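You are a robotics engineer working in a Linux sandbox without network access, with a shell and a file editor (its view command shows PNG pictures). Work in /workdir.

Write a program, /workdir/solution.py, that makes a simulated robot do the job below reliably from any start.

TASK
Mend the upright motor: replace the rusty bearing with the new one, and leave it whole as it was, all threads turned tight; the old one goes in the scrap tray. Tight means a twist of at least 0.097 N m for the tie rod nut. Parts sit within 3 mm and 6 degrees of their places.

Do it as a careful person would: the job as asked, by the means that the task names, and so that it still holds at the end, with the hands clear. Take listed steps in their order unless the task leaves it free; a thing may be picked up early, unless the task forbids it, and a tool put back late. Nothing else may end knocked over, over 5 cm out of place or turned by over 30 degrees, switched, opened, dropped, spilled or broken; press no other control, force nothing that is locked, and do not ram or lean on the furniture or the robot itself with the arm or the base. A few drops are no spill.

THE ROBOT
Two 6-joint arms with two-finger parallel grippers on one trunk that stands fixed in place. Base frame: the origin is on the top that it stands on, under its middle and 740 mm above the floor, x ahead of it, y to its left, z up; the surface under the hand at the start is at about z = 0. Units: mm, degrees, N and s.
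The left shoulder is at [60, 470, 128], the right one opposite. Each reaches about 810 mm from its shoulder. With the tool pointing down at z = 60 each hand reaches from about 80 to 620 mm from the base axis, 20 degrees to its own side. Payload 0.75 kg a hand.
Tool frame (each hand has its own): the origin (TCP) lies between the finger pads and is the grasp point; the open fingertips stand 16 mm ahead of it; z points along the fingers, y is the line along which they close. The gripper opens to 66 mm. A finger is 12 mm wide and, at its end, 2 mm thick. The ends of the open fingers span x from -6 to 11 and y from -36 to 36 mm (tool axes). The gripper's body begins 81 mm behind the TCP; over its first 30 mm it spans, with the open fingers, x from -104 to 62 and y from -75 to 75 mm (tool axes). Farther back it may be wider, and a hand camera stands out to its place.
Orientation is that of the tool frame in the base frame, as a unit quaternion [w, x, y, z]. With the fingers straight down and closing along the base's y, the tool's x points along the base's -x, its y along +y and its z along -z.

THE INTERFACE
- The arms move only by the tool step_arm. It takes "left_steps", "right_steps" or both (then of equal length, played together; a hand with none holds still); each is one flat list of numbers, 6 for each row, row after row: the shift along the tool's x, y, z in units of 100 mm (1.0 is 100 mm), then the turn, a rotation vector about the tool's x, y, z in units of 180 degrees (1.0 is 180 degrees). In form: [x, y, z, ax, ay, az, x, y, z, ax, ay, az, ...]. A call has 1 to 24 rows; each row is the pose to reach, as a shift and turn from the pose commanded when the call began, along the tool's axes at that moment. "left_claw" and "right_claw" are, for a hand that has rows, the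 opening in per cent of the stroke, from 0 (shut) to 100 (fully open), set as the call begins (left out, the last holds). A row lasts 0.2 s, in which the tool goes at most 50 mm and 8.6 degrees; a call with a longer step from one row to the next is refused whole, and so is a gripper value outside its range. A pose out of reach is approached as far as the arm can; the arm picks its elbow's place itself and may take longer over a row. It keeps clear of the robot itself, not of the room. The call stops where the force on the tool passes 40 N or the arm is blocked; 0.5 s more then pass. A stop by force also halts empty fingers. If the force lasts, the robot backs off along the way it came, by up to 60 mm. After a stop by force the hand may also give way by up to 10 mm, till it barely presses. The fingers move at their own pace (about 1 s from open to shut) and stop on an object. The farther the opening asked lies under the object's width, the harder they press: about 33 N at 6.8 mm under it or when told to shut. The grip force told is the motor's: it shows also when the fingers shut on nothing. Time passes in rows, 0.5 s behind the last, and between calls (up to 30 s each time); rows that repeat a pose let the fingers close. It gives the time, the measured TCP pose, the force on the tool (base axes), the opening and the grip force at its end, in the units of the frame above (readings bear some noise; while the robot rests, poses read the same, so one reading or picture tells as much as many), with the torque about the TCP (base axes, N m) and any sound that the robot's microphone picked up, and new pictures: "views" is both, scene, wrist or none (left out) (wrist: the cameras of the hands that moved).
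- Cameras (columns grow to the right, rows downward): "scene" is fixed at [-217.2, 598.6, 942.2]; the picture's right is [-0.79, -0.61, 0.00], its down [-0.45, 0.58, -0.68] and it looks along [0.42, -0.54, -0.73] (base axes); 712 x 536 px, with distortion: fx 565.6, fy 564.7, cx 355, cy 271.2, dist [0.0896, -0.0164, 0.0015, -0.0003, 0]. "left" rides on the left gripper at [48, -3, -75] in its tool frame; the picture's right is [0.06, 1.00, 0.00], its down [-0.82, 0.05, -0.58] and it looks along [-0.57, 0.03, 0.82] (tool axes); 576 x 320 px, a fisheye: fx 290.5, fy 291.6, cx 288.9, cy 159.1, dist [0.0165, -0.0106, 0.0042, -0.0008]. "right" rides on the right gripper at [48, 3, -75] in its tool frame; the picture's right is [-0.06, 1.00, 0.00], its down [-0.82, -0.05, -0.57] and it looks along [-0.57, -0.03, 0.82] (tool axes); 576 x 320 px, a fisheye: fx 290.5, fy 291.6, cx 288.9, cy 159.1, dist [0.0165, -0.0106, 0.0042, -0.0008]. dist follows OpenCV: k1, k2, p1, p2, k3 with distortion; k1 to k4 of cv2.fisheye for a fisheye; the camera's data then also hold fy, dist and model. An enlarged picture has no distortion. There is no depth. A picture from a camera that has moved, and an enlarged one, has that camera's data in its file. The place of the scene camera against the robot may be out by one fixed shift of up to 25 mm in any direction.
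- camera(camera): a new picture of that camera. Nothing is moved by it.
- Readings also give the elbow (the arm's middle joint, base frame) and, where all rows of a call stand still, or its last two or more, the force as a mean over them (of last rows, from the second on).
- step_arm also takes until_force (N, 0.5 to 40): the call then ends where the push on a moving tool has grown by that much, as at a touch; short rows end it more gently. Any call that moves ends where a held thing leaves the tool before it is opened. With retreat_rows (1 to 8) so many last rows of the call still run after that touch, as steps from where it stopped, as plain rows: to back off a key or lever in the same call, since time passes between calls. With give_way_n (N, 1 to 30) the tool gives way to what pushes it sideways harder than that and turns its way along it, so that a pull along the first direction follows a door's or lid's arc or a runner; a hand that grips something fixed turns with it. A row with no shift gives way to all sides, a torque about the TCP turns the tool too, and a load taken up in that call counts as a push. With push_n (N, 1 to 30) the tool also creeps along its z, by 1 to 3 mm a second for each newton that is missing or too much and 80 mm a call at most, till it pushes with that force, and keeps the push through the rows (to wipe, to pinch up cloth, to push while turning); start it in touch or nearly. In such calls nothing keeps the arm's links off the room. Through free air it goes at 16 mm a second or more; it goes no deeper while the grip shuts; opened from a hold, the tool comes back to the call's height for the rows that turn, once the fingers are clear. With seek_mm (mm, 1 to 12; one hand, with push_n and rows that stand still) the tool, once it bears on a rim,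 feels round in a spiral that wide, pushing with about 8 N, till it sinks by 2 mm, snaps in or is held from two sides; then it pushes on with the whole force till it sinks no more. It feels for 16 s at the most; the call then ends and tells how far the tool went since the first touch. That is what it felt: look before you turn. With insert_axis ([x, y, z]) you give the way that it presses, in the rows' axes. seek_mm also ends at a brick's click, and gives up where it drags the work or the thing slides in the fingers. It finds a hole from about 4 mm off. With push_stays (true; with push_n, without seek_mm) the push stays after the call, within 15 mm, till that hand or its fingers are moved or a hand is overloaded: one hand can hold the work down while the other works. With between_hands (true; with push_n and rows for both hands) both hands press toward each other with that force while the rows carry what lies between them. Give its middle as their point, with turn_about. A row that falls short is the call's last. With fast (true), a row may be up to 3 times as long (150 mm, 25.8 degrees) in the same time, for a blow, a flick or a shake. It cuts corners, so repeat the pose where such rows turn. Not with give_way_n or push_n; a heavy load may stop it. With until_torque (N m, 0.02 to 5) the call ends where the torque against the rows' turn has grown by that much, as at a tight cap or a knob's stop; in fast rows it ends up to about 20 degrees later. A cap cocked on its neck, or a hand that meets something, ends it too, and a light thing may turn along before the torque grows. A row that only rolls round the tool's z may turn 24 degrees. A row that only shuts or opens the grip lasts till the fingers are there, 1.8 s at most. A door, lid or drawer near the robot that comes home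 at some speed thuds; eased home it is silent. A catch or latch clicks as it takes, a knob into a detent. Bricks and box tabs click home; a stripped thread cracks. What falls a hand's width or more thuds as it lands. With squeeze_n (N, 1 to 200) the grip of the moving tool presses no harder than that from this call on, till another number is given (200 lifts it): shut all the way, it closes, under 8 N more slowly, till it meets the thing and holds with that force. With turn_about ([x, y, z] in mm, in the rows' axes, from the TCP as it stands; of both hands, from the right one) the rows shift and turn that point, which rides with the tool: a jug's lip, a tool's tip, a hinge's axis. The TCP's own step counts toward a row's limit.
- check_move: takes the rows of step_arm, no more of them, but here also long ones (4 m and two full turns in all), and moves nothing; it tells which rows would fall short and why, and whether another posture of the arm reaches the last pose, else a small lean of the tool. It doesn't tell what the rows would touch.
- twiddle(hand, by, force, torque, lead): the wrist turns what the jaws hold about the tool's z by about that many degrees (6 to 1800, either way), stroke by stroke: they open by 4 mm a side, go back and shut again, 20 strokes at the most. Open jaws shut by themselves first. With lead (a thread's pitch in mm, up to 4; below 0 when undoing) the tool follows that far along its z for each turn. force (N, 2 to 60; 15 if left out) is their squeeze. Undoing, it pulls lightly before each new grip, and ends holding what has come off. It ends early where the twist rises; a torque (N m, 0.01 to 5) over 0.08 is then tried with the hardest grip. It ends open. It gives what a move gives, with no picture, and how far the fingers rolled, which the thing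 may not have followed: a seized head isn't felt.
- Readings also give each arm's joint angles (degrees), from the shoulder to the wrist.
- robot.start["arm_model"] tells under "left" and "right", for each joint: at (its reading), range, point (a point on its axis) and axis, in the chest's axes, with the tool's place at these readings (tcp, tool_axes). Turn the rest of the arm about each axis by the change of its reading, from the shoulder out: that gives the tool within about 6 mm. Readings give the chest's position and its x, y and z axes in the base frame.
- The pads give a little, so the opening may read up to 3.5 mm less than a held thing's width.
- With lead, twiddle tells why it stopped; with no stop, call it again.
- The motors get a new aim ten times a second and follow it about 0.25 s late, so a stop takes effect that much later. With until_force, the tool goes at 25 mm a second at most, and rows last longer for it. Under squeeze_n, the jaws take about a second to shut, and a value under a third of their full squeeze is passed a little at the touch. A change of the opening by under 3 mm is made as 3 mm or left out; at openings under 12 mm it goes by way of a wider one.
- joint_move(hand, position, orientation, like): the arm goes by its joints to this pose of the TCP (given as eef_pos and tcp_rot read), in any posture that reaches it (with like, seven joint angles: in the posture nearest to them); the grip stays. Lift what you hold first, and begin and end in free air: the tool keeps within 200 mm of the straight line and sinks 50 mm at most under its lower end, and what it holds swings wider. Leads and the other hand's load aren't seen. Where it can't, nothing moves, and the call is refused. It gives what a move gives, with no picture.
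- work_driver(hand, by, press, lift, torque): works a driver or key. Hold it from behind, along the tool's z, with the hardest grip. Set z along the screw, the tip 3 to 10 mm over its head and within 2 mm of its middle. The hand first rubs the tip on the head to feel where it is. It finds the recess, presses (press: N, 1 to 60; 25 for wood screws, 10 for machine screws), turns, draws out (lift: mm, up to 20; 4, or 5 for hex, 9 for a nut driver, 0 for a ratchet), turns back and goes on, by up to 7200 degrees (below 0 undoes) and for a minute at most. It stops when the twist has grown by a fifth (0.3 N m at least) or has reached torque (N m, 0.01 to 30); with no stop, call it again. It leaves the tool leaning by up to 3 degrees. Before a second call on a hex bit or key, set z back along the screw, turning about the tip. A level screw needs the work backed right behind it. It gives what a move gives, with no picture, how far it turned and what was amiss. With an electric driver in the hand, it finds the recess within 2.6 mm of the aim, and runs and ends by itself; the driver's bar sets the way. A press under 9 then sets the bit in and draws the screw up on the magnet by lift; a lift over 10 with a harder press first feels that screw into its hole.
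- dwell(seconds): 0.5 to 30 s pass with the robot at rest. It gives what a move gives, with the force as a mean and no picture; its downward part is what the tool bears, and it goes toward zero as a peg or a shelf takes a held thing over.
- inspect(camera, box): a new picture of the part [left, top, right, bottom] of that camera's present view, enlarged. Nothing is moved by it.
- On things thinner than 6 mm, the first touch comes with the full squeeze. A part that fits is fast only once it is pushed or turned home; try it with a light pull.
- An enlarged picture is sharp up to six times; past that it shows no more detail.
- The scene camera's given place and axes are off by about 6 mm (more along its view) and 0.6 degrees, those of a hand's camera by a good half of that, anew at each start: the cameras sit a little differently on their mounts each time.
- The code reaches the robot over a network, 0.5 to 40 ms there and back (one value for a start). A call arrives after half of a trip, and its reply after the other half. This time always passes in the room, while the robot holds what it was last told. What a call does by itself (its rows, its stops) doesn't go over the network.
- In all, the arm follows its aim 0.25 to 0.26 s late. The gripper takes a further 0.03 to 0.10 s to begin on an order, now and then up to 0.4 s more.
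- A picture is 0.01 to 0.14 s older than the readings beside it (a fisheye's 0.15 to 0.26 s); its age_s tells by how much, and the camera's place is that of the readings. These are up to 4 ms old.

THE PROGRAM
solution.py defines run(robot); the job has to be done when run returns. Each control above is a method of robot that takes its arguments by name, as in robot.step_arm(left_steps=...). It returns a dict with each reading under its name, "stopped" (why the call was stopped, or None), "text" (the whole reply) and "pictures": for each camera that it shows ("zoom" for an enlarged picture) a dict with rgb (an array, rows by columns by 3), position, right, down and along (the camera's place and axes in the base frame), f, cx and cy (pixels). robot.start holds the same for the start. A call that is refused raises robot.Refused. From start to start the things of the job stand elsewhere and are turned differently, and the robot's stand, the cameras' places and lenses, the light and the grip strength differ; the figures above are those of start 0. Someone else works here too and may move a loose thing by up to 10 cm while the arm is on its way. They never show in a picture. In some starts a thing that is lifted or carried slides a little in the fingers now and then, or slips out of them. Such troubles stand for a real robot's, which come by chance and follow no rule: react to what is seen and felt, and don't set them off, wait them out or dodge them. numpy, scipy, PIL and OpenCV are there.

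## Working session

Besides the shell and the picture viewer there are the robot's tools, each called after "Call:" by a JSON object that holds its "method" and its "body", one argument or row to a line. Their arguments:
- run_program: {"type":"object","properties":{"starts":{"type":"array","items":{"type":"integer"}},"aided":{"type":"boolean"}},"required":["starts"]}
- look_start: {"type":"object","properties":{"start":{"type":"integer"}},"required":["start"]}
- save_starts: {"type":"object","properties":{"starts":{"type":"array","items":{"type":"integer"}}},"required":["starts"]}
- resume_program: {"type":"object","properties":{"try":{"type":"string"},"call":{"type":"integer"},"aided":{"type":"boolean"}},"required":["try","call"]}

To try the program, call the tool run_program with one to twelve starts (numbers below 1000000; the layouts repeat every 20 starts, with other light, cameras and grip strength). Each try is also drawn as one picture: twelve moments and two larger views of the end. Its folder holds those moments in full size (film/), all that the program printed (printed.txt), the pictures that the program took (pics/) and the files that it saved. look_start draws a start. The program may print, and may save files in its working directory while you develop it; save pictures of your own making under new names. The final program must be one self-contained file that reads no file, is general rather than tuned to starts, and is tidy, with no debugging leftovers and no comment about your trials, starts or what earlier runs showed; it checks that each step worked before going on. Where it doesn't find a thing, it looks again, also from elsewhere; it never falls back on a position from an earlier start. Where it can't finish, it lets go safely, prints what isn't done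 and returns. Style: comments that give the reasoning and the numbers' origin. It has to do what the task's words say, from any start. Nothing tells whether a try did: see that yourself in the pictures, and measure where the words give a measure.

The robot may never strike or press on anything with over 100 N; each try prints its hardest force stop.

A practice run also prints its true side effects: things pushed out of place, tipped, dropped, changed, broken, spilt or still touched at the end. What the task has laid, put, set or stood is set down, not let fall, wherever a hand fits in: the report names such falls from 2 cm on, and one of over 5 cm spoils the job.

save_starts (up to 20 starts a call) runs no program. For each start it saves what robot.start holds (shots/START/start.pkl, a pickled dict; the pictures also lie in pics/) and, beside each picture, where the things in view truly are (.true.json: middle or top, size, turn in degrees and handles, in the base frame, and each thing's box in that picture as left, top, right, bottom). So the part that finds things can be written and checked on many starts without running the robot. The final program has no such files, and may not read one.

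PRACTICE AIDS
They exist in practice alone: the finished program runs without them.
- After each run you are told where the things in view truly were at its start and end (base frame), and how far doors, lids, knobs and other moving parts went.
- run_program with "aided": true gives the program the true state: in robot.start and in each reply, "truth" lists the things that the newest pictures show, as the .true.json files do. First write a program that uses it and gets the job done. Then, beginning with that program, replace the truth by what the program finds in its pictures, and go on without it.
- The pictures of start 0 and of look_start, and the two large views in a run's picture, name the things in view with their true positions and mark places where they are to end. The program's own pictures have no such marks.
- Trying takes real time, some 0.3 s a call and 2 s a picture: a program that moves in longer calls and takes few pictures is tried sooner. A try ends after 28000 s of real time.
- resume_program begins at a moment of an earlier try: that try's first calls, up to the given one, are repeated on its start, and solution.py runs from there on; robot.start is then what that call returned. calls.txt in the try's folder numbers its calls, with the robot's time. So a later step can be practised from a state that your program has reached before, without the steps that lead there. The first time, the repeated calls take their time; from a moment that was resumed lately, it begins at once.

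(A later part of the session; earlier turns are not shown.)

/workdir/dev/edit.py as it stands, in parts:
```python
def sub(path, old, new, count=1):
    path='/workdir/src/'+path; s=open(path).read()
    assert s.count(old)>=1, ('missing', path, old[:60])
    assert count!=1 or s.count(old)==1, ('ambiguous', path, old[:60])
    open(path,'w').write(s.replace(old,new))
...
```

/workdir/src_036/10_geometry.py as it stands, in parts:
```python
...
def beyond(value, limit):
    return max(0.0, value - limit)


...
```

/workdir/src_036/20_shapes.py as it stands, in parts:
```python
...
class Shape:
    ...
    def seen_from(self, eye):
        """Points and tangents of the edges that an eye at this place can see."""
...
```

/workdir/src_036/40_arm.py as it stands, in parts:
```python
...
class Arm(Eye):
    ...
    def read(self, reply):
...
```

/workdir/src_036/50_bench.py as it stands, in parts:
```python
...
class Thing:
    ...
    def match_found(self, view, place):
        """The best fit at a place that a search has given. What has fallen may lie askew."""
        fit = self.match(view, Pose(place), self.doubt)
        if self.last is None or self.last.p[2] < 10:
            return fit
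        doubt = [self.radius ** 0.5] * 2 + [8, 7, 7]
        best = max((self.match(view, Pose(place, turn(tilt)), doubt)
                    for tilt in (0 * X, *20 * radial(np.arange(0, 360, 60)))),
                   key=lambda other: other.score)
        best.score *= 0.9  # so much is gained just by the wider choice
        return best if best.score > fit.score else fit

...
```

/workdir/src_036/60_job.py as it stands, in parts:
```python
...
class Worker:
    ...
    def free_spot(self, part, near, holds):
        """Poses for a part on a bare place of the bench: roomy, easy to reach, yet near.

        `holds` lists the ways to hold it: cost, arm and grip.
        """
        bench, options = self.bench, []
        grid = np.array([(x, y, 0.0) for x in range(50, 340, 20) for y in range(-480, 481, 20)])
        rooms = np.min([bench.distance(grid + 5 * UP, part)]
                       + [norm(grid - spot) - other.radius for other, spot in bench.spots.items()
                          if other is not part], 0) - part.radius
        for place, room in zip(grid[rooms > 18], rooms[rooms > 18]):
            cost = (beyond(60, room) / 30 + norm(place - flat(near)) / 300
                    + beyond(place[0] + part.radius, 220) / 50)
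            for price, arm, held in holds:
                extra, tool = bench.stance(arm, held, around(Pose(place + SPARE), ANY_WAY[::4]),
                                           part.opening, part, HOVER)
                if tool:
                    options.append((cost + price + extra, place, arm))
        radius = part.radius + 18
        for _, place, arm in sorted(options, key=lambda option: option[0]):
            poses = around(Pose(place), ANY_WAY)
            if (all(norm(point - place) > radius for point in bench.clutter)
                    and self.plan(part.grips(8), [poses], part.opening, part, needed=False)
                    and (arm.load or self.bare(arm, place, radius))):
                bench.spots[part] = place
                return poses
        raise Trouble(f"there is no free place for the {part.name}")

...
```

```bash
cd /workdir; grep -hE "match_found" runs/036_*/log.txt runs/035_*/log.txt | sed -E 's/^ +//' | awk '{print}' | grep -E "fit\(0\.(2[5-9]|[3-9])" | sed -E 's/match_found\(\., //' | grep -vE "motor|scrap tray" | cut -c1-170 | sort -t'(' -k2 | awk 'NR<=150'
```

```text
[116.1  53.    0. ]) -> fit(0.25/24 <[111.9  45.6  -5.7] y-1.3 t42.6> d[ -4.2  -3.7  -7.1 -42.6  -0.7   0. ]) rusty bearing v239 (0c 0.8s)
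[112.3  50.5   0. ]) -> fit(0.26/21 <[100.9  43.9  -6.4] y-0.2 t43.2> d[-11.4  -4.6  -7.6 -23.2  -1.2   0. ]) rusty bearing v266 (0c 0.7s)
[471.  165.8   0. ]) -> fit(0.26/24 <[469.  161.1   7.6] y7.9 t40.5> d[-0.5 -5.5  6.6  9.7 18.1  0. ]) rusty bearing v108 (0c 0.7s)
[ 218.7 -166.3    0. ]) -> fit(0.26/25 <[ 223.1 -159.1   -8.3] y4.7 t43.2> d[  2.7   4.4  -9.4  33.8 -19.3  -0. ]) new bearing v095 (0c 0.7s)
[406.4 359.8   0. ]) -> fit(0.26/28 <[400.7 361.9  -5.7] y-7.9 t40.9> d[ -3.7   3.4  -6.7 -15.2  23.6   0. ]) rusty bearing v115 (0c 0.7s)
[452.  260.9   0. ]) -> fit(0.27/25 <[442.4 270.2 -11.7] y16.7 t59.0> d[ -7.2   7.8 -14.1  19.2  34.    0. ]) new bearing v094 (0c 0.7s)
[ 469.7 -146.     0. ]) -> fit(0.27/26 <[ 459.9 -134.4   -8.1] y-3.3 t37.2> d[-8.4 11.9 -8.9 -2.9 17.5 -0. ]) rusty bearing v117 (0c 0.7s)
[500.2 463.7   0. ]) -> fit(0.28/33 <[499.9 464.2   6.5] y-0.1 t31.6> d[ 0.9  0.4  6.1  2.  13.4 -0. ]) rusty bearing v088 (0c 0.8s)
[427.9 449.8   0. ]) -> fit(0.29/76 <[418.9 463.3   6.9] y5.7 t32.2> d[-8.8 12.2  6.4 15.   3.  -0. ]) rusty bearing v100 (0c 0.8s)
[450.7 316.7   0. ]) -> fit(0.30/29 <[448.1 318.3   5.8] y-1.0 t37.9> d[ -2.1   3.1   5.  -17.4   6.   -0. ]) rusty bearing v087 (0c 0.9s)
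[500.2 463.7   0. ]) -> fit(0.30/39 <[499.9 464.1   6.6] y-0.7 t31.6> d[ 0.8  0.3  6.1  1.4 13.1 -0. ]) rusty bearing v144 (0c 0.8s)
[ 90.7 184.8   0. ]) -> fit(0.31/29 <[ 84.3 178.6  -8.5] y0.2 t37.4> d[ -6.4  -4.8  -9.3 -17.4  -0.5   0. ]) rusty bearing v124 (0c 0.6s)
[502.7 407.9   0. ]) -> fit(0.31/54 <[504.3 403.5   6.7] y-0.3 t38.0> d[ 3.3 -4.2  5.9 -3.6 20.2  0. ]) rusty bearing v160 (0c 0.8s)
[ 194.7 -176.   140. ]) -> fit(0.32/27 <[ 209.2 -167.5  142.4] y-0.2 t33.4> d[14.3  7.4  1.8 13.2 -3.3 -0. ]) rusty bearing v148 (0c 0.7s)
[ 191.2 -184.4  122. ]) -> fit(0.32/29 <[ 192.9 -187.8  125.3] y-0.3 t32.6> d[ 1.5 -4.4  2.7 12.5 -1.9 -0. ]) rusty bearing v098 (0c 0.6s)
[203.2 104.8 140. ]) -> fit(0.32/74 <[201.8 101.8 144.7] y0.0 t27.2> d[-1.4 -2.4  4.4 -7.2 -0.6  0. ]) rusty bearing v083 (0c 0.8s)
[ 209.2 -167.5  140. ]) -> fit(0.33/31 <[ 219.2 -160.6  142.1] y-0.7 t32.6> d[ 9.6  5.9  1.6 12.4 -3.1 -0. ]) rusty bearing v174 (0c 0.7s)
[449.5 315.4   0. ]) -> fit(0.33/32 <[448.6 316.2   7.3] y-5.2 t37.7> d[ -1.9   3.2   6.4 -27.7 -11.9   0. ]) rusty bearing v142 (0c 0.7s)
[359.5  72.    0. ]) -> fit(0.34/25 <[364.2  59.9  -9.7] y-2.5 t42.7> d[  6.1 -10.5 -10.9 -19.5  16.6  -0. ]) rusty bearing v242 (0c 0.7s)
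[359.5  72.    0. ]) -> fit(0.34/25 <[364.2  60.   -9.8] y-2.5 t42.6> d[  6.1 -10.4 -10.9 -19.4  16.5  -0. ]) rusty bearing v116 (0c 0.6s)
[359.5  72.    0. ]) -> fit(0.34/25 <[364.3  59.8  -9.7] y-2.8 t42.9> d[  6.2 -10.6 -10.9 -19.7  16.7  -0. ]) rusty bearing v192 (0c 0.6s)
[ 221.1 -149.7  140. ]) -> fit(0.34/27 <[ 227.8 -146.7  143.9] y-0.3 t31.7> d[ 6.4  2.1  3.5 11.6 -2.6 -0. ]) rusty bearing v248 (0c 0.7s)
[ 244.1 -180.3    0. ]) -> fit(0.34/32 <[ 221.8 -173.    -1. ] y3.3 t45.5> d[-21.1   5.4  -2.3  23.2  14.5   0. ]) rusty bearing v163 (0c 0.7s)
[ 221.3 -190.4    0. ]) -> fit(0.34/36 <[ 209.6 -180.7   -5. ] y2.4 t44.1> d[-11.    7.8  -6.2  23.4   8.    0. ]) rusty bearing v106 (0c 0.7s)
[359.5  72.    0. ]) -> fit(0.35/25 <[364.2  60.   -9.8] y-2.6 t42.6> d[  6.1 -10.4 -10.9 -19.5  16.4  -0. ]) rusty bearing v168 (0c 0.8s)
[359.5  72.    0. ]) -> fit(0.35/25 <[364.3  60.   -9.8] y-2.5 t42.8> d[  6.1 -10.4 -10.9 -19.6  16.7  -0. ]) rusty bearing v268 (0c 0.7s)
[359.5  72.    0. ]) -> fit(0.35/25 <[364.4  59.8  -9.7] y-3.2 t42.7> d[  6.2 -10.6 -10.9 -19.6  16.3  -0. ]) rusty bearing v217 (0c 0.8s)
[ 227.3 -154.   140. ]) -> fit(0.35/28 <[ 221.1 -149.7  144.2] y-4.2 t32.1> d[-4.8  2.2  3.7 22.4 15.6  0. ]) rusty bearing v222 (0c 0.6s)
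[ 219.2 -160.6  140. ]) -> fit(0.35/29 <[ 227.3 -154.   144.9] y-0.4 t32.5> d[ 7.9  5.5  4.3 12.4 -2.7 -0. ]) rusty bearing v198 (0c 0.6s)
[203.1  99.8 140. ]) -> fit(0.36/204 <[202.1 102.5 135.3] y-0.1 t7.8> d[ -1.4  -4.   -4.   27.3  -2.4 -15.8]) end shield v067 (0c 8.8s)
[439.3 170.9   0. ]) -> fit(0.36/33 <[438.  170.4  15.7] y-8.7 t56.8> d[  1.6   1.1  13.6 -21.3  40.   -0. ]) rusty bearing v117 (0c 0.7s)
[ 221.3 -190.4    0. ]) -> fit(0.36/39 <[ 212.8 -185.4   -9.8] y1.3 t43.3> d[ -7.6   3.2 -10.9  22.   10.9   0. ]) rusty bearing v162 (0c 0.7s)
[427.9 120.2   0. ]) -> fit(0.36/39 <[427.  116.2  11.9] y-9.1 t52.3> d[  3.9  -0.1  10.1 -43.9  57.3  -0. ]) rusty bearing v099 (0c 0.7s)
[ 184.5 -223.4    0. ]) -> fit(0.37/51 <[ 181.2 -217.1  -10.6] y-9.4 t41.8> d[ -2.9   3.7 -11.6  30.3   4.6   0. ]) rusty bearing v118 (0c 0.7s)
[234.9  96.6 140. ]) -> fit(0.37/97 <[238.7 113.9 128.2] y-0.3 t16.1> d[  4.1  17.7 -11.7  -3.9   2.5  -0. ]) rusty bearing v085 (0c 0.9s)
[359.5  72.    0. ]) -> fit(0.38/37 <[361.2  63.  -10.9] y-2.5 t41.6> d[  2.9  -7.4 -11.9 -19.4  13.8  -0. ]) rusty bearing v142 (0c 0.7s)
[401.3 -43.4   0. ]) -> fit(0.39/35 <[400.  -42.2   8.2] y-3.6 t45.4> d[ -0.3   3.1   6.9 -23.9  11.7  -0. ]) rusty bearing v244 (0c 0.7s)
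[221.3 -92.8   0. ]) -> fit(0.39/41 <[213.1 -84.   -7.1] y2.0 t43.2> d[-7.4  7.  -8.2 22.3  9.   0. ]) rusty bearing v115 (0c 0.7s)
[235.   39.6 140. ]) -> fit(0.40/104 <[237.9  51.9 127.2] y1.0 t12.5> d[  3.4  13.2 -12.6  -9.8   4.8  -0. ]) rusty bearing v080 (0c 0.7s)
[359.5  72.    0. ]) -> fit(0.40/33 <[366.6  58.1  -8.6] y-3.4 t40.8> d[  8.5 -12.5  -9.6 -17.4  16.5  -0. ]) rusty bearing v086 (0c 0.7s)
[176.9 107.5   0. ]) -> fit(0.40/40 <[190.2 103.2  -7.3] y11.9 t46.3> d[ 12.7  -1.9  -8.7 -29.6  -7.   -0. ]) rusty bearing v214 (0c 0.7s)
[427.9 197.5   0. ]) -> fit(0.41/36 <[425.  194.8 -10.6] y-2.1 t37.2> d[ -1.6  -1.5 -11.3 -14.   15.4  -0. ]) rusty bearing v194 (0c 0.7s)
[427.9 197.5   0. ]) -> fit(0.41/36 <[426.6 194.  -10.5] y-7.4 t37.1> d[ -1.6  -1.4 -11.3 -24.6  -3.3   0. ]) rusty bearing v088 (0c 0.7s)
[ 164.2 -284.2    0. ]) -> fit(0.41/61 <[ 165.3 -284.4   12.6] y14.3 t46.9> d[ 3.4 -1.6 11.2 18.5 29.6 -0. ]) rusty bearing v271 (0c 0.8s)
[427.9 197.5   0. ]) -> fit(0.42/38 <[425.  194.8 -10.6] y-2.0 t37.2> d[ -1.6  -1.5 -11.3 -14.   15.4  -0. ]) rusty bearing v270 (0c 0.7s)
[427.9 197.5   0. ]) -> fit(0.42/38 <[425.1 194.6 -10.5] y-1.8 t37.2> d[ -1.5  -1.7 -11.3 -13.9  15.5  -0. ]) rusty bearing v119 (0c 0.8s)
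[464.7 226.7   0. ]) -> fit(0.42/38 <[463.6 222.  -10.5] y-1.6 t39.7> d[ -0.2  -3.1 -11.4 -18.5   9.9  -0. ]) rusty bearing v086 (0c 0.9s)
[464.7 226.7   0. ]) -> fit(0.42/39 <[463.7 222.  -10.4] y-1.5 t39.7> d[ -0.2  -3.1 -11.4 -18.5  10.   -0. ]) rusty bearing v143 (0c 0.8s)
[401.3 -43.4   0. ]) -> fit(0.42/40 <[403.7 -47.6  12.4] y-2.7 t45.0> d[  3.4  -2.3  11.1 -23.2  12.8  -0. ]) rusty bearing v170 (0c 0.7s)
[427.9 196.2   0. ]) -> fit(0.42/40 <[426.  193.5 -10. ] y-7.3 t37.0> d[ -2.2  -0.6 -10.8 -24.5  -3.2   0. ]) rusty bearing v171 (0c 0.7s)
[427.9 197.5   0. ]) -> fit(0.42/40 <[426.9 192.8  -9.8] y-1.7 t37.0> d[  0.3  -3.5 -10.6 -13.6  15.7  -0. ]) rusty bearing v245 (0c 0.7s)
[492.6 -23.1   0. ]) -> fit(0.43/38 <[496.1 -28.8   9.1] y-8.5 t38.2> d[  3.7  -3.7   8.3 -23.2   2.    0. ]) rusty bearing v216 (0c 0.7s)
[ 192.9 -187.8  140. ]) -> fit(0.43/48 <[ 194.7 -176.   141.3] y4.3 t32.3> d[ -0.1   9.8   0.7  22.7 -21.5  -0. ]) rusty bearing v122 (0c 0.7s)
[204.2  76.5 140. ]) -> fit(0.44/114 <[202.8  75.9 129.6] y-3.8 t21.2> d[ -0.   -1.6 -10.5  11.4  15.2   0. ]) rusty bearing v079 (0c 0.6s)
[398.8 236.8   0. ]) -> fit(0.44/48 <[399.9 236.8  10.9] y6.9 t43.3> d[ 2.9 -0.7  9.7  8.2 22.   0. ]) rusty bearing v116 (0c 0.8s)
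[187.1 -70.    0. ]) -> fit(0.47/112 <[187.4 -69.5   0.9] y-0.0 t0.1> d[ 0.3  0.4  0.9  0.  -0.1 -0. ]) rusty bearing v077 (0c 0.8s)
[ 73. -18.   0.]) -> fit(0.48/114 <[ 66.6 -13.6   0.7] y0.0 t0.5> d[-6.4  4.4  0.7 -0.1 -0.5  0. ]) rusty bearing v082 (0c 0.8s)
[201.   98.1 140. ]) -> fit(0.48/123 <[200.3  95.5 144.7] y-0.4 t33.4> d[ -1.5  -3.6   4.2  11.9 -10.3  -0. ]) rusty bearing v074 (0c 0.8s)
[203.4  52.3 140. ]) -> fit(0.49/268 <[203.3  51.2 125.4] y0.7 t0.4> d[ -0.2  -1.  -14.6  -0.1  -0.4   0.7]) end shield v066 (0c 8.8s)
[ 86.9 -36.9   0. ]) -> fit(0.50/117 <[ 87.3 -37.2   0.2] y-0.0 t0.1> d[ 0.3 -0.3  0.2  0.  -0.1  0. ]) new bearing v077 (0c 0.2s)
[  42.9 -138.4    0. ]) -> fit(0.50/118 <[  44.  -136.5    0.7] y0.0 t0.3> d[1.1 1.9 0.7 0.  0.3 0. ]) new bearing v075 (0c 0.2s)
[163.  -49.7   0. ]) -> fit(0.50/118 <[162.4 -48.9   0.5] y0.0 t0.0> d[-0.6  0.7  0.5  0.   0.  -0. ]) rusty bearing v071 (0c 0.9s)
[  33.7 -109.3    0. ]) -> fit(0.50/119 <[  26.1 -101.5    4.7] y-0.0 t0.1> d[-7.6  7.8  4.7  0.  -0.1 -0. ]) new bearing v031 (0c 0.2s)
[  -9.4 -364.1    0. ]) -> fit(0.50/26 <[ -11.1 -363.8    5.6] y-0.3 t27.4> d[ -2.6  -0.1   5.4   4.9 -11.8  -0. ]) rusty bearing v157 (0c 0.5s)
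[  -4.4 -359.     0. ]) -> fit(0.51/26 <[  -6.1 -356.9    6.3] y-1.8 t27.5> d[ -2.8  -0.2   5.7  24.9 -11.7  -0. ]) rusty bearing v101 (0c 0.5s)
[159.2  -0.3   0. ]) -> fit(0.52/124 <[159.4  -1.4   1.2] y0.0 t1.0> d[ 0.3 -1.2  1.2  0.8  0.5  0. ]) new bearing v019 (0c 0.2s)
[156.    3.5 140. ]) -> fit(0.52/137 <[147.8  11.6 127.4] y-1.7 t11.7> d[ -9.7   8.3 -12.4  -1.8 -16.1   0. ]) new bearing v080 (0c 0.8s)
[210.4  89.4 140. ]) -> fit(0.55/269 <[203.2 100.2 135.6] y0.5 t7.7> d[-3.3 10.2 -3.7  2.2 15.9 -0.4]) end shield v073 (0c 8.3s)
[78.  79.6  0. ]) -> fit(0.56/132 <[82.3 76.6  5.5] y-0.0 t0.4> d[ 4.3 -3.   5.5  0.   0.4  0. ]) new bearing v021 (0c 0.3s)
[204.7 102.3 140. ]) -> fit(0.56/314 <[206.2 100.2 125. ] y-180.0 t0.1> d[  1.5  -2.1 -15.    0.1   0.2  15. ]) end shield v066 (0c 9.2s)
[150.7 232.    0. ]) -> fit(0.56/316 <[149.3 229.6  -0.6] y105.4 t0.1> d[-1.4 -2.4 -0.6 -0.   0.   0.4]) end shield v177 (0c 9.0s)
[206.9 304.3   0. ]) -> fit(0.56/318 <[207.  304.2   0.2] y134.8 t0.3> d[ 0.1 -0.   0.2 -0.2 -0.2 -0.2]) end shield v109 (0c 9.5s)
[   9.6 -141.     0. ]) -> fit(0.58/135 <[   9.5 -140.8   -0.2] y-0.0 t0.6> d[-0.1  0.3 -0.2 -0.5 -0.2 -0. ]) new bearing v025 (0c 0.2s)
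[209.6 307.    0. ]) -> fit(0.58/327 <[208.  306.2  -1. ] y120.9 t0.2> d[-1.7 -0.8 -1.   0.  -0.2  0.9]) end shield v088 (0c 10.0s)
[190.9 272.2   0. ]) -> fit(0.58/328 <[189.2 269.9  -1. ] y144.2 t0.0> d[-1.6 -2.2 -1.  -0.   0.  -5.8]) end shield v111 (0c 8.2s)
[137.  -12.6   0. ]) -> fit(0.58/62 <[137.1 -12.8  -0.6] y34.9 t0.4> d[ 0.2 -0.1 -0.6 -0.2  0.4 -5.1]) second nut v113 (0c 0.3s)
[  13.4 -134.6    0. ]) -> fit(0.59/139 <[   9.4 -133.4    0.5] y0.0 t0.3> d[-4.   1.2  0.5  0.1 -0.3 -0. ]) new bearing v087 (0c 0.7s)
[ 185.8 -122.     0. ]) -> fit(0.59/139 <[ 185.1 -121.2    0.5] y-0.0 t0.1> d[-0.7  0.8  0.5 -0.1  0.1 -0. ]) rusty bearing v069 (0c 0.8s)
[259.3 -94.1   0. ]) -> fit(0.59/139 <[259.5 -93.8   1.1] y0.0 t0.2> d[ 0.1  0.3  1.1 -0.2 -0.1 -0. ]) rusty bearing v073 (0c 0.7s)
[  80.6 -165.1    0. ]) -> fit(0.60/141 <[  79.3 -165.8   -0.3] y0.0 t0.4> d[-1.3 -0.7 -0.3  0.  -0.4 -0. ]) new bearing v095 (0c 0.2s)
[  99.6 -151.1    0. ]) -> fit(0.61/144 <[  99.1 -150.8   -0.4] y0.0 t0.3> d[-0.5  0.3 -0.4 -0.2 -0.2 -0. ]) new bearing v095 (0c 0.7s)
[  86.9 -133.4    0. ]) -> fit(0.61/145 <[  87.8 -133.7    1.8] y0.0 t0.2> d[ 0.9 -0.4  1.8  0.2  0.1  0. ]) new bearing v031 (0c 0.2s)
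[115.9 191.9   0. ]) -> fit(0.61/342 <[116.  190.1  -0.8] y121.2 t0.1> d[ 0.1 -1.8 -0.8 -0.1 -0.1  1.2]) end shield v095 (0c 8.9s)
[  55.2 -149.8    0. ]) -> fit(0.62/148 <[  55.8 -150.     0.3] y0.0 t0.2> d[ 0.5 -0.2  0.3  0.1 -0.1  0. ]) new bearing v020 (0c 0.3s)
[  53.9 -255.1    0. ]) -> fit(0.63/148 <[  52.9 -255.1    0.1] y-0.0 t0.5> d[-1.1 -0.1  0.1  0.  -0.5 -0. ]) new bearing v078 (0c 0.2s)
[ 227.6 -346.3    0. ]) -> fit(0.64/150 <[ 226.5 -346.5   -0.4] y-0.0 t0.4> d[-1.1 -0.1 -0.4 -0.4  0.   0. ]) new bearing v097 (0c 0.8s)
[133.8 -51.    0. ]) -> fit(0.64/151 <[134.6 -50.5   0.1] y0.0 t0.4> d[ 0.8  0.5  0.1 -0.3  0.2  0. ]) new bearing v020 (0c 0.3s)
[  55.2 -149.8    0. ]) -> fit(0.64/152 <[  55.3 -150.1    0.7] y0.0 t0.3> d[ 0.1 -0.3  0.7  0.1  0.3 -0. ]) new bearing v020 (0c 0.3s)
[204.3 101.9 140. ]) -> fit(0.64/298 <[209.9 101.6 139.7] y6.4 t7.9> d[ 7.4  0.6 -0.5 -3.   7.3  6.6]) end shield v066 (0c 9.0s)
[ 107.9 -131.9    0. ]) -> fit(0.64/358 <[ 106.4 -130.7    0.2] y59.2 t0.3> d[-1.6  1.2  0.2  0.  -0.3 -0.8]) end shield v067 (0c 10.2s)
[166.8 269.5   0. ]) -> fit(0.64/358 <[164.9 266.4  -0.3] y117.8 t0.3> d[-1.9 -3.1 -0.3 -0.3 -0.  -2.2]) end shield v071 (0c 10.1s)
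[193.5 307.    0. ]) -> fit(0.65/364 <[191.7 303.3  -1.6] y135.9 t0.2> d[-1.8 -3.7 -1.6  0.2  0.   0.9]) end shield v096 (0c 9.5s)
[  18.5 -113.1    0. ]) -> fit(0.66/157 <[  17.9 -113.6    0.3] y0.0 t0.1> d[-0.6 -0.5  0.3 -0.  -0.1 -0. ]) new bearing v035 (0c 0.2s)
[156.6  -9.1   0. ]) -> fit(0.67/157 <[156.3  -8.6   0.4] y-0.0 t0.4> d[-0.4  0.5  0.4 -0.4 -0.2 -0. ]) new bearing v089 (0c 0.8s)
[ 88.2 -63.6   0. ]) -> fit(0.67/158 <[ 87.  -63.1  -0.4] y0.0 t0.3> d[-1.2  0.6 -0.4 -0.2 -0.2 -0. ]) new bearing v082 (0c 0.8s)
[  92.  -123.2    0. ]) -> fit(0.67/159 <[  93.  -123.4   -0.4] y0.0 t0.4> d[ 1.  -0.2 -0.4 -0.2  0.4 -0. ]) new bearing v019 (0c 0.3s)
[  17.2 -180.3    0. ]) -> fit(0.68/160 <[  18.2 -180.5   -0.8] y-0.0 t0.6> d[ 1.  -0.2 -0.8 -0.3  0.5  0. ]) new bearing v018 (0c 0.3s)
[218.7 -30.7   0. ]) -> fit(0.68/160 <[218.6 -30.1   0.5] y-0.0 t0.3> d[-0.1  0.6  0.5 -0.2  0.2  0. ]) new bearing v031 (0c 0.3s)
[ 83.1 -44.6   0. ]) -> fit(0.68/161 <[ 82.9 -45.1  -0.1] y-0.0 t0.6> d[-0.2 -0.5 -0.1  0.3  0.5  0. ]) new bearing v018 (0c 0.3s)
[ 83.1 -44.6   0. ]) -> fit(0.69/163 <[ 83.8 -45.6  -1.1] y0.0 t0.8> d[ 0.7 -0.9 -1.1 -0.7  0.3  0. ]) new bearing v020 (0c 0.2s)
[ 81.8 -52.2   0. ]) -> fit(0.69/164 <[ 80.9 -51.8   0.5] y0.0 t0.5> d[-1.   0.4  0.5  0.  -0.5  0. ]) new bearing v085 (0c 0.7s)
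[113.5 -71.2   0. ]) -> fit(0.69/164 <[113.8 -72.   -0.4] y-0.0 t1.0> d[ 0.4 -0.7 -0.4 -0.6  0.8 -0. ]) new bearing v020 (0c 0.2s)
[ 73.  -80.1   0. ]) -> fit(0.69/165 <[ 74.5 -78.7   0.6] y-0.0 t0.3> d[ 1.6  1.4  0.6 -0.2  0.2  0. ]) new bearing v020 (0c 0.3s)
[  18.5 -111.8    0. ]) -> fit(0.70/166 <[  18.4 -113.2   -0.5] y0.0 t0.8> d[ 0.  -1.3 -0.5 -0.4  0.7  0. ]) new bearing v018 (0c 0.2s)
[ 187.1 -296.9    0. ]) -> fit(0.70/166 <[ 187.3 -297.1   -0.3] y-0.0 t0.4> d[ 0.3 -0.2 -0.3 -0.1  0.4 -0. ]) new bearing v019 (0c 0.2s)
[133.8 -92.8   0. ]) -> fit(0.70/166 <[134.6 -93.4  -0.7] y0.0 t0.4> d[ 0.8 -0.6 -0.7 -0.2  0.3 -0. ]) new bearing v018 (0c 0.2s)
[131.3 -56.    0. ]) -> fit(0.71/167 <[130.5 -55.3   0.3] y-0.0 t0.4> d[-0.8  0.7  0.3 -0.2 -0.3 -0. ]) new bearing v082 (0c 0.7s)
[165.5 -85.2   0. ]) -> fit(0.71/169 <[165.4 -85.6  -0.7] y-0.0 t0.6> d[-0.  -0.3 -0.7 -0.4  0.5  0. ]) new bearing v020 (0c 0.2s)
[ 132.5 -124.5    0. ]) -> fit(0.72/170 <[ 132.5 -125.4   -0.8] y-0.0 t0.3> d[-0.1 -0.9 -0.8 -0.2  0.2  0. ]) new bearing v106 (0c 0.8s)
[  40.  -255.1    0. ]) -> fit(0.72/171 <[  39.5 -255.2   -0.2] y-0.0 t0.3> d[-0.5 -0.2 -0.2 -0.2  0.1 -0. ]) new bearing v020 (0c 0.2s)
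[294.8 -51.    0. ]) -> fit(0.74/176 <[295.4 -51.1   0.5] y0.0 t0.4> d[ 0.6 -0.1  0.5 -0.1  0.4 -0. ]) new bearing v019 (0c 0.3s)
[135.1 -92.8   0. ]) -> fit(0.74/177 <[135.5 -93.5  -0.4] y-0.0 t0.4> d[ 0.4 -0.7 -0.4 -0.3  0.3  0. ]) new bearing v018 (0c 0.3s)
[217.5 -51.    0. ]) -> fit(0.76/180 <[217.3 -51.9  -0.2] y-0.0 t0.2> d[-0.1 -0.9 -0.2 -0.1  0.2  0. ]) new bearing v018 (0c 0.3s)
[214.9 -40.8   0. ]) -> fit(0.76/182 <[214.8 -41.7  -0.2] y0.0 t0.2> d[-0.1 -0.9 -0.2 -0.1  0.2  0. ]) new bearing v097 (0c 0.8s)
```

```bash
cd /workdir; cat dev/edit.py; cat > /tmp/e1.py <<'EOF'
exec(open('/workdir/dev/edit.py').read())
sub(B, '''                   key=lambda other: other.score)
        best.score *= 0.9  # so much is gained just by the wider choice
''', '''                   key=lambda other: other.support)
        # Seen edge-on, it would show few edges and fit anywhere. So it is scored on as many as
        # it shows when upright, less the tenth that is gained just by the wider choice.
        best.score = 0.9 * best.support / len(self.shape.seen_from(view.camera.p - place)[0])
''')
sub(B if False else J, 'beyond(place[0] + part.radius, 220) / 50', 'beyond(place[0] + part.radius, 220) / 25')
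EOF
python3 /tmp/e1.py; for s in 0 1 2 3; do python3 dev/plansim.py $s 2 2>&1 | cut -c1-700; done
```

```text
def sub(path, old, new, count=1):
    path='/workdir/src/'+path; s=open(path).read()
    assert s.count(old)>=1, ('missing', path, old[:60])
    assert count!=1 or s.count(old)==1, ('ambiguous', path, old[:60])
    open(path,'w').write(s.replace(old,new))
def between(path, a, b, new):
    path='/workdir/src/'+path; s=open(path).read()
    assert s.count(a)==1, ('start', a, s.count(a)); i=s.index(a); j=s.index(b,i+1) if b else len(s)
    open(path,'w').write(s[:i]+new+s[j:])
A,B,J='40_arm.py','50_bench.py','60_job.py'
 2 ok leaf(155, 'take the second nut off', array([210., 320.,  17.])) cpu72 | end:l0/0.1 end:r16/1.4 bare[ 110 -240] fir:l0/0.3 bare[170 260] sec:l0/0.0 bare[210 320] end:l0/0.1 end:r16/1.4 bare[ 110 -240] end:r16/1.4 rus:l4/1.4 new:- new:- new:- new:r50/6.9 DRAG[82. 72.]>[ 82. -78.] new:r24/1.4 new:l0/0.0 end:r20/1.8 fir:l0/0.3 fir:l0/0.0 sec:l0/0.0 sec:l0/0.0
 2 FAIL ['put the new bearing on: the right arm has no clear way to [104.  22.  50.]'] leaf(136, 'take the second nut off', array([250., 320.,  17.])) cpu70 | end:l0/0.1 end:r16/1.3 bare[150 280] fir:l0/0.0 bare[230 360] sec:l0/0.0 bare[250 320] end:l0/0.1 end:r16/1.3 bare[150 280] end:l0/0.1 rus:l4/1.2 new:- new:- new:- new:r53/7.4
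 2 FAIL ['put the new bearing on: the right arm has no clear way to [104.  22.  50.]'] leaf(136, 'take the second nut off', array([250., 320.,  17.])) cpu69 | end:l0/0.1 end:r16/1.3 bare[150 280] fir:l0/0.0 bare[230 360] sec:l0/0.0 bare[250 320] end:l0/0.1 end:r16/1.3 bare[150 280] end:l0/0.1 rus:l4/1.2 new:- new:- new:- new:r53/7.3
 2 ok leaf(136, 'take the second nut off', array([250., 320.,  17.])) cpu87 | end:l0/0.1 end:r16/1.4 bare[150 280] fir:l0/0.0 bare[230 360] sec:l0/0.0 bare[250 320] end:l0/0.1 end:r16/1.4 bare[150 280] end:l0/0.1 rus:l4/1.2 new:- new:- new:- new:r50/5.0 DRAG[82. 72.]>[ 85. -38.] new:r20/1.2 new:l0/0.0 end:l0/0.1 fir:l0/0.2 fir:l0/0.0 sec:l4/0.4 sec:l0/0.0
```

```bash
cd /workdir; ls runs/035_start2/ | head -150 | tr '\n' ' '; grep -nE "> drag" -A28 runs/035_start2/log.txt | cut -c1-260; ls shots/2/pics; cat dev/hk.py
```

```text
calls.txt ck_119.7_104.pkl ck_255.6_249.pkl ck_400.4_126.pkl ck_456.3_286.pkl ck_498.6_222.pkl ck_683.7_202.pkl ck_744.5_285.pkl ck_86.3_288.pkl ck_88.4_289.pkl ck_90.6_289.pkl ck_943.9_201.pkl film film.png log.txt pics printed.txt solution.py v001_wide.jpg v001_wide.vw v002_motor.jpg v002_motor.vw v003_wide.jpg v003_wide.vw v004_motor.jpg v004_motor.vw v005_fix.jpg v005_fix.vw v006_fix.jpg v006_fix.vw v007_fix.jpg v007_fix.vw v008_fix.jpg v008_fix.vw v009_fix.jpg v009_fix.vw v010_wide.jpg v010_wide.vw v011_motor.jpg v011_motor.vw v012_fix.jpg v012_fix.vw v013_fix.jpg v013_fix.vw v014_fix.jpg v014_fix.vw v015_fix.jpg v015_fix.vw v016_wide.jpg v016_wide.vw v017_scrap_tray.jpg v017_scrap_tray.vw v018_wide.jpg v018_wide.vw v019_new_bearing.jpg v019_new_bearing.vw v020_new_bearing.jpg v020_new_bearing.vw v021_new_bearing.jpg v021_new_bearing.vw v022_bare.jpg v022_bare.vw v023_bare.jpg v023_bare.vw v024_bare.jpg v024_bare.vw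 v025_fix.jpg v025_fix.vw v026_first_nut.jpg v026_first_nut.vw v027_fix.jpg v027_fix.vw v028_first_nut.jpg v028_first_nut.vw v029_fix.jpg v029_fix.vw v030_first_nut.jpg v030_first_nut.vw v031_fix.jpg v031_fix.vw v032_first_nut.jpg v032_first_nut.vw v033_fix.jpg v033_fix.vw v034_first_nut.jpg v034_first_nut.vw v035_fix.jpg v035_fix.vw v036_first_nut.jpg v036_first_nut.vw v037_fix.jpg v037_fix.vw v038_first_nut.jpg v038_first_nut.vw v039_fix.jpg v039_fix.vw v040_first_nut.jpg v040_first_nut.vw v041_hold.jpg v041_hold.vw v042_hold.jpg v042_hold.vw v043_bare.jpg v043_bare.vw v044_fix.jpg v044_fix.vw v045_second_nut.jpg v045_second_nut.vw v046_fix.jpg v046_fix.vw v047_second_nut.jpg v047_second_nut.vw v048_fix.jpg v048_fix.vw v049_second_nut.jpg v049_second_nut.vw v050_fix.jpg v050_fix.vw v051_second_nut.jpg v051_second_nut.vw v052_fix.jpg v052_fix.vw v053_second_nut.jpg v053_second_nut.vw v054_fix.jpg v054_fix.vw v055_second_nut.jpg v055_second_nut.vw v056_fix.jpg v056_fix.vw v057_second_nut.jpg v057_second_nut.vw v058_fix.jpg v058_fix.vw v059_second_nut.jpg v059_second_nut.vw v060_hold.jpg v060_hold.vw v061_hold.jpg v061_hold.vw v062_bare.jpg v062_bare.vw v063_fix.jpg v063_fix.vw v064_end_shield.jpg v064_end_shield.vw v065_fix.jpg v065_fix.vw v066_hold.jpg v066_hold.vw 292:  > drag(new bearing)  #316
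293-   slide([left, right], right, <[88.5 58.7 28. ] y46.1 t53.0>, new bearing) -> [[  -0. -130.    0.], [-17.8  -9.1   0. ]]  (0c 6.0s)
294-    travel(left, <[285.  437.2 310. ] y180.0 t0.0>) -> None q[  8.4 -22.9  96.   -0.  106.4   3.5] lag[-0.18 -0.26 -0.6  -0.07  0.04  0.32] F[-4.  0. -4.] w65.8 tip[286.  437.7 299.1] (2c 0.1s)
295-   travel(right, <[104.8  26.7  55.1] y46.1 t53.0>) -> None q[ 71.1  19.9 114.8  87.8  36.6 123.5] lag[-0.01 -0.12 -0.16  0.56 -0.04 -0.16] F[2. 1. 3.] w0.0 tip[100.4  37.   46.4] (4c 0.3s)
296-   check(right, new bearing) -> True <[85.4 72.8  1.5] y-0.0 t0.0> fit(0.47/98 <[85.4 72.8  1.5] y-0.0 t0.7> d[ 3.1 -3.8 -4.   0.7  0.1  0. ]) v075 (2c 0.3s)
297-   settle(<[91.5 55.  29. ] y46.1 t53.0>) -> True gap[-0.02 -0.71 -0.27  0.05  0.03 -0.18] (2c 0.0s)
298-   lower(<[91.5 55.  23. ] y46.1 t53.0>, [ 0.  0. 16.]) -> None q[ 74.4  27.8 109.2  93.1  34.8 120.7] lag[ 0.23 -0.52 -0.64 -0.07  0.    0.32] F[-1. -5.  2.] w0.0 tip[85.3 67.  13.8] (2c 0.0s)
299-   shift([-0. -0. -4.]) -> None q[ 74.4  28.1 109.1  93.6  34.8 120.3] lag[ 0.24 -0.27 -0.54  0.27  0.04 -0.37] F[-1. -6.  4.] w0.0 tip[85.6 67.5 12. ] (1c 0.0s)
300-   shift([  -0. -130.    0.], [-17.8  -9.1   0. ]) -> None q[ 74.5  10.  127.2  56.6  29.2 152.6] lag[ 0.33 -1.49 -0.06 -0.72  0.01  0.87] F[ 2.  6. -3.] w0.0 tip[ 86.6 -58.1  12.3] (2c 0.1s)
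301-   shift([ 0.  0. 15.]) -> None q[ 74.5   7.7 127.2  52.2  31.  157.5] lag[ 0.26 -1.41 -0.89 -0.51  0.05  0.82] F[ 0.  0. -5.] w0.0 tip[ 84.9 -62.6  23.5] (1c 0.0s)
302-    > spot(right, new bearing, [ 86.4 -52.7   1.5])  #334
303-     candidates(., [ -43.6 -182.7], [216.4  77.3], 0.00) -> [[ 86.9 -36.9   0. ]..4] [ 87. -37.] [216. -93.] [-17.  53.] [-21.  -1.] v076 (0c 0.0s)
304-     match_found(., [ 86.9 -36.9   0. ]) -> fit(0.50/117 <[ 87.3 -37.2   0.2] y-0.0 t0.1> d[ 0.3 -0.3  0.2  0.  -0.1  0. ]) new bearing v077 (0c 0.2s)
305-    < spot -> fit(0.50/117 <[ 87.3 -37.2   0.2] y-0.0 t0.1> d[ 0.3 -0.3  0.2  0.  -0.1  0. ])  (2c 0.3s)
306-   check(right, new bearing) -> True <[ 87.3 -37.2   0.2] y-0.0 t0.0> fit(0.50/117 <[ 87.3 -37.2   0.2] y-0.0 t0.1> d[ 0.3 -0.3  0.2  0.  -0.1  0. ]) v078 (4c 0.5s)
307- > find(new bearing)  #336
308- > grasp(new bearing, right, <[ 94.7 -39.2  18.6] y165.0 t24.0>)  #336
309-  travel(right, <[112.3 -44.   59.7] y165.0 t24.0>) -> None q[71.5 20.3 97.9 27.3 67.  77.1] lag[ 0.19 -0.32  0.08  0.3  -0.21 -0.37] F[0. 2. 3.] w52.0 tip[107.5 -41.6  46.6] (1c 0.1s)
310-  check(right, new bearing) -> True <[ 88.1 -37.7   0.3] y-0.0 t0.0> fit(0.48/102 <[ 88.1 -37.7   0.3] y-0.1 t0.3> d[ 0.8 -0.5  0.1  0.3 -0.1 -0. ]) v079 (2c 0.2s)
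311-  settle(<[ 95.5 -39.7  18.7] y165.0 t24.0>) -> True gap[-0.15  0.46  0.66  0.27 -0.    0.1 ] (2c 0.0s)
312-  > lift(right, new bearing)  #343
313-   shift([ 0.  0. 25.]) -> None q[73.9 22.3 99.1 28.5 63.7 77.4] lag[-0.12 -1.8  -0.92 -0.05  0.18  0.51] F[-1.  1. -5.] w33.7 tip[ 89.8 -36.6  27.6] foot<[ 87.9 -37.   23. ] y0.1 t0.3> (1c 0.0s)
314-   check_hold(right) -> None v080 0.46 held [ 0.69  0.25 20.43] [  1.7 -20.1 -15.4] d[-0.1  1.2  1.9  1.6  3.4  0. ] q[73.9 22.2 99.  28.4 63.9 77.7] lag[-0.15 -1.71 -0.83  0.04 -0.    0.22] F[0] w33.7 tip[ 89.8 -36.6  28.7] foot<[ 87.5 -35.7  24.9] y0.0 t
315- < grasp -> True  (10c 0.6s)
316-< take -> right  (30c 65.0s)
317-> insert(right)  #346
318- > carry(right, [<[204.7 100.3 135. ] y0.5 t0.0>..24], 27.00)  #346
319-   CALL 347 step_arm {} -> stopped in row 5 (right hand): the held thing left the tool; the commanded pose is now the measured one
320-  ! travel: the right arm was stopped: stopped in row 5 (right hand): the held thing left the tool; the commanded pose is now the measured one
000_left.json
000_left.png
000_left.true.json
000_right.json
000_right.png
000_right.true.json
000_scene.json
000_scene.png
000_scene.true.json
exec(open('/workdir/dev/lib.py').read())
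class Fake:
    def __init__(s,k): s.start=pickle.load(open(f'/workdir/shots/{k}/start.pkl','rb'))
job=Repair(Fake(0)); b=job.bench
b.motor.pose=upright(flat(tuple(map(float,sys.argv[1].split(',')))))
Bearing.hook=tuple(map(float,sys.argv[2].split(',')))
for p in sys.argv[3:]:
    b.new.pose=upright(flat(tuple(map(float,p.split(','))))); t=time.time()
    c,way=b.plan(job.arms,b.new.grips(44),[around(b.new.pose,ANY_WAY)],52,b.new)
    print(p,'grip',way and (way[0].name,way[2][0].tilt.round(),round(c,1)),'%.0fs'%(time.time()-t))
    c,way=b.plan(job.arms,b.new.hooks(),[around(b.new.pose,np.arange(0,360,3))],0,b.new)
    if way: arm,held,(tool,)=way; q=arm.joints_for(tool); print('   hook',arm.name,tool.tilt.round(),heading(tool.R[:,2]).round(),q.round(),'ratio %.2f cost %.1f'%(b.clearance(arm,q,0,b.new),c),'%.0fs'%(time.time()-t))
    else: print('   none','%.0fs'%(time.time()-t))
```

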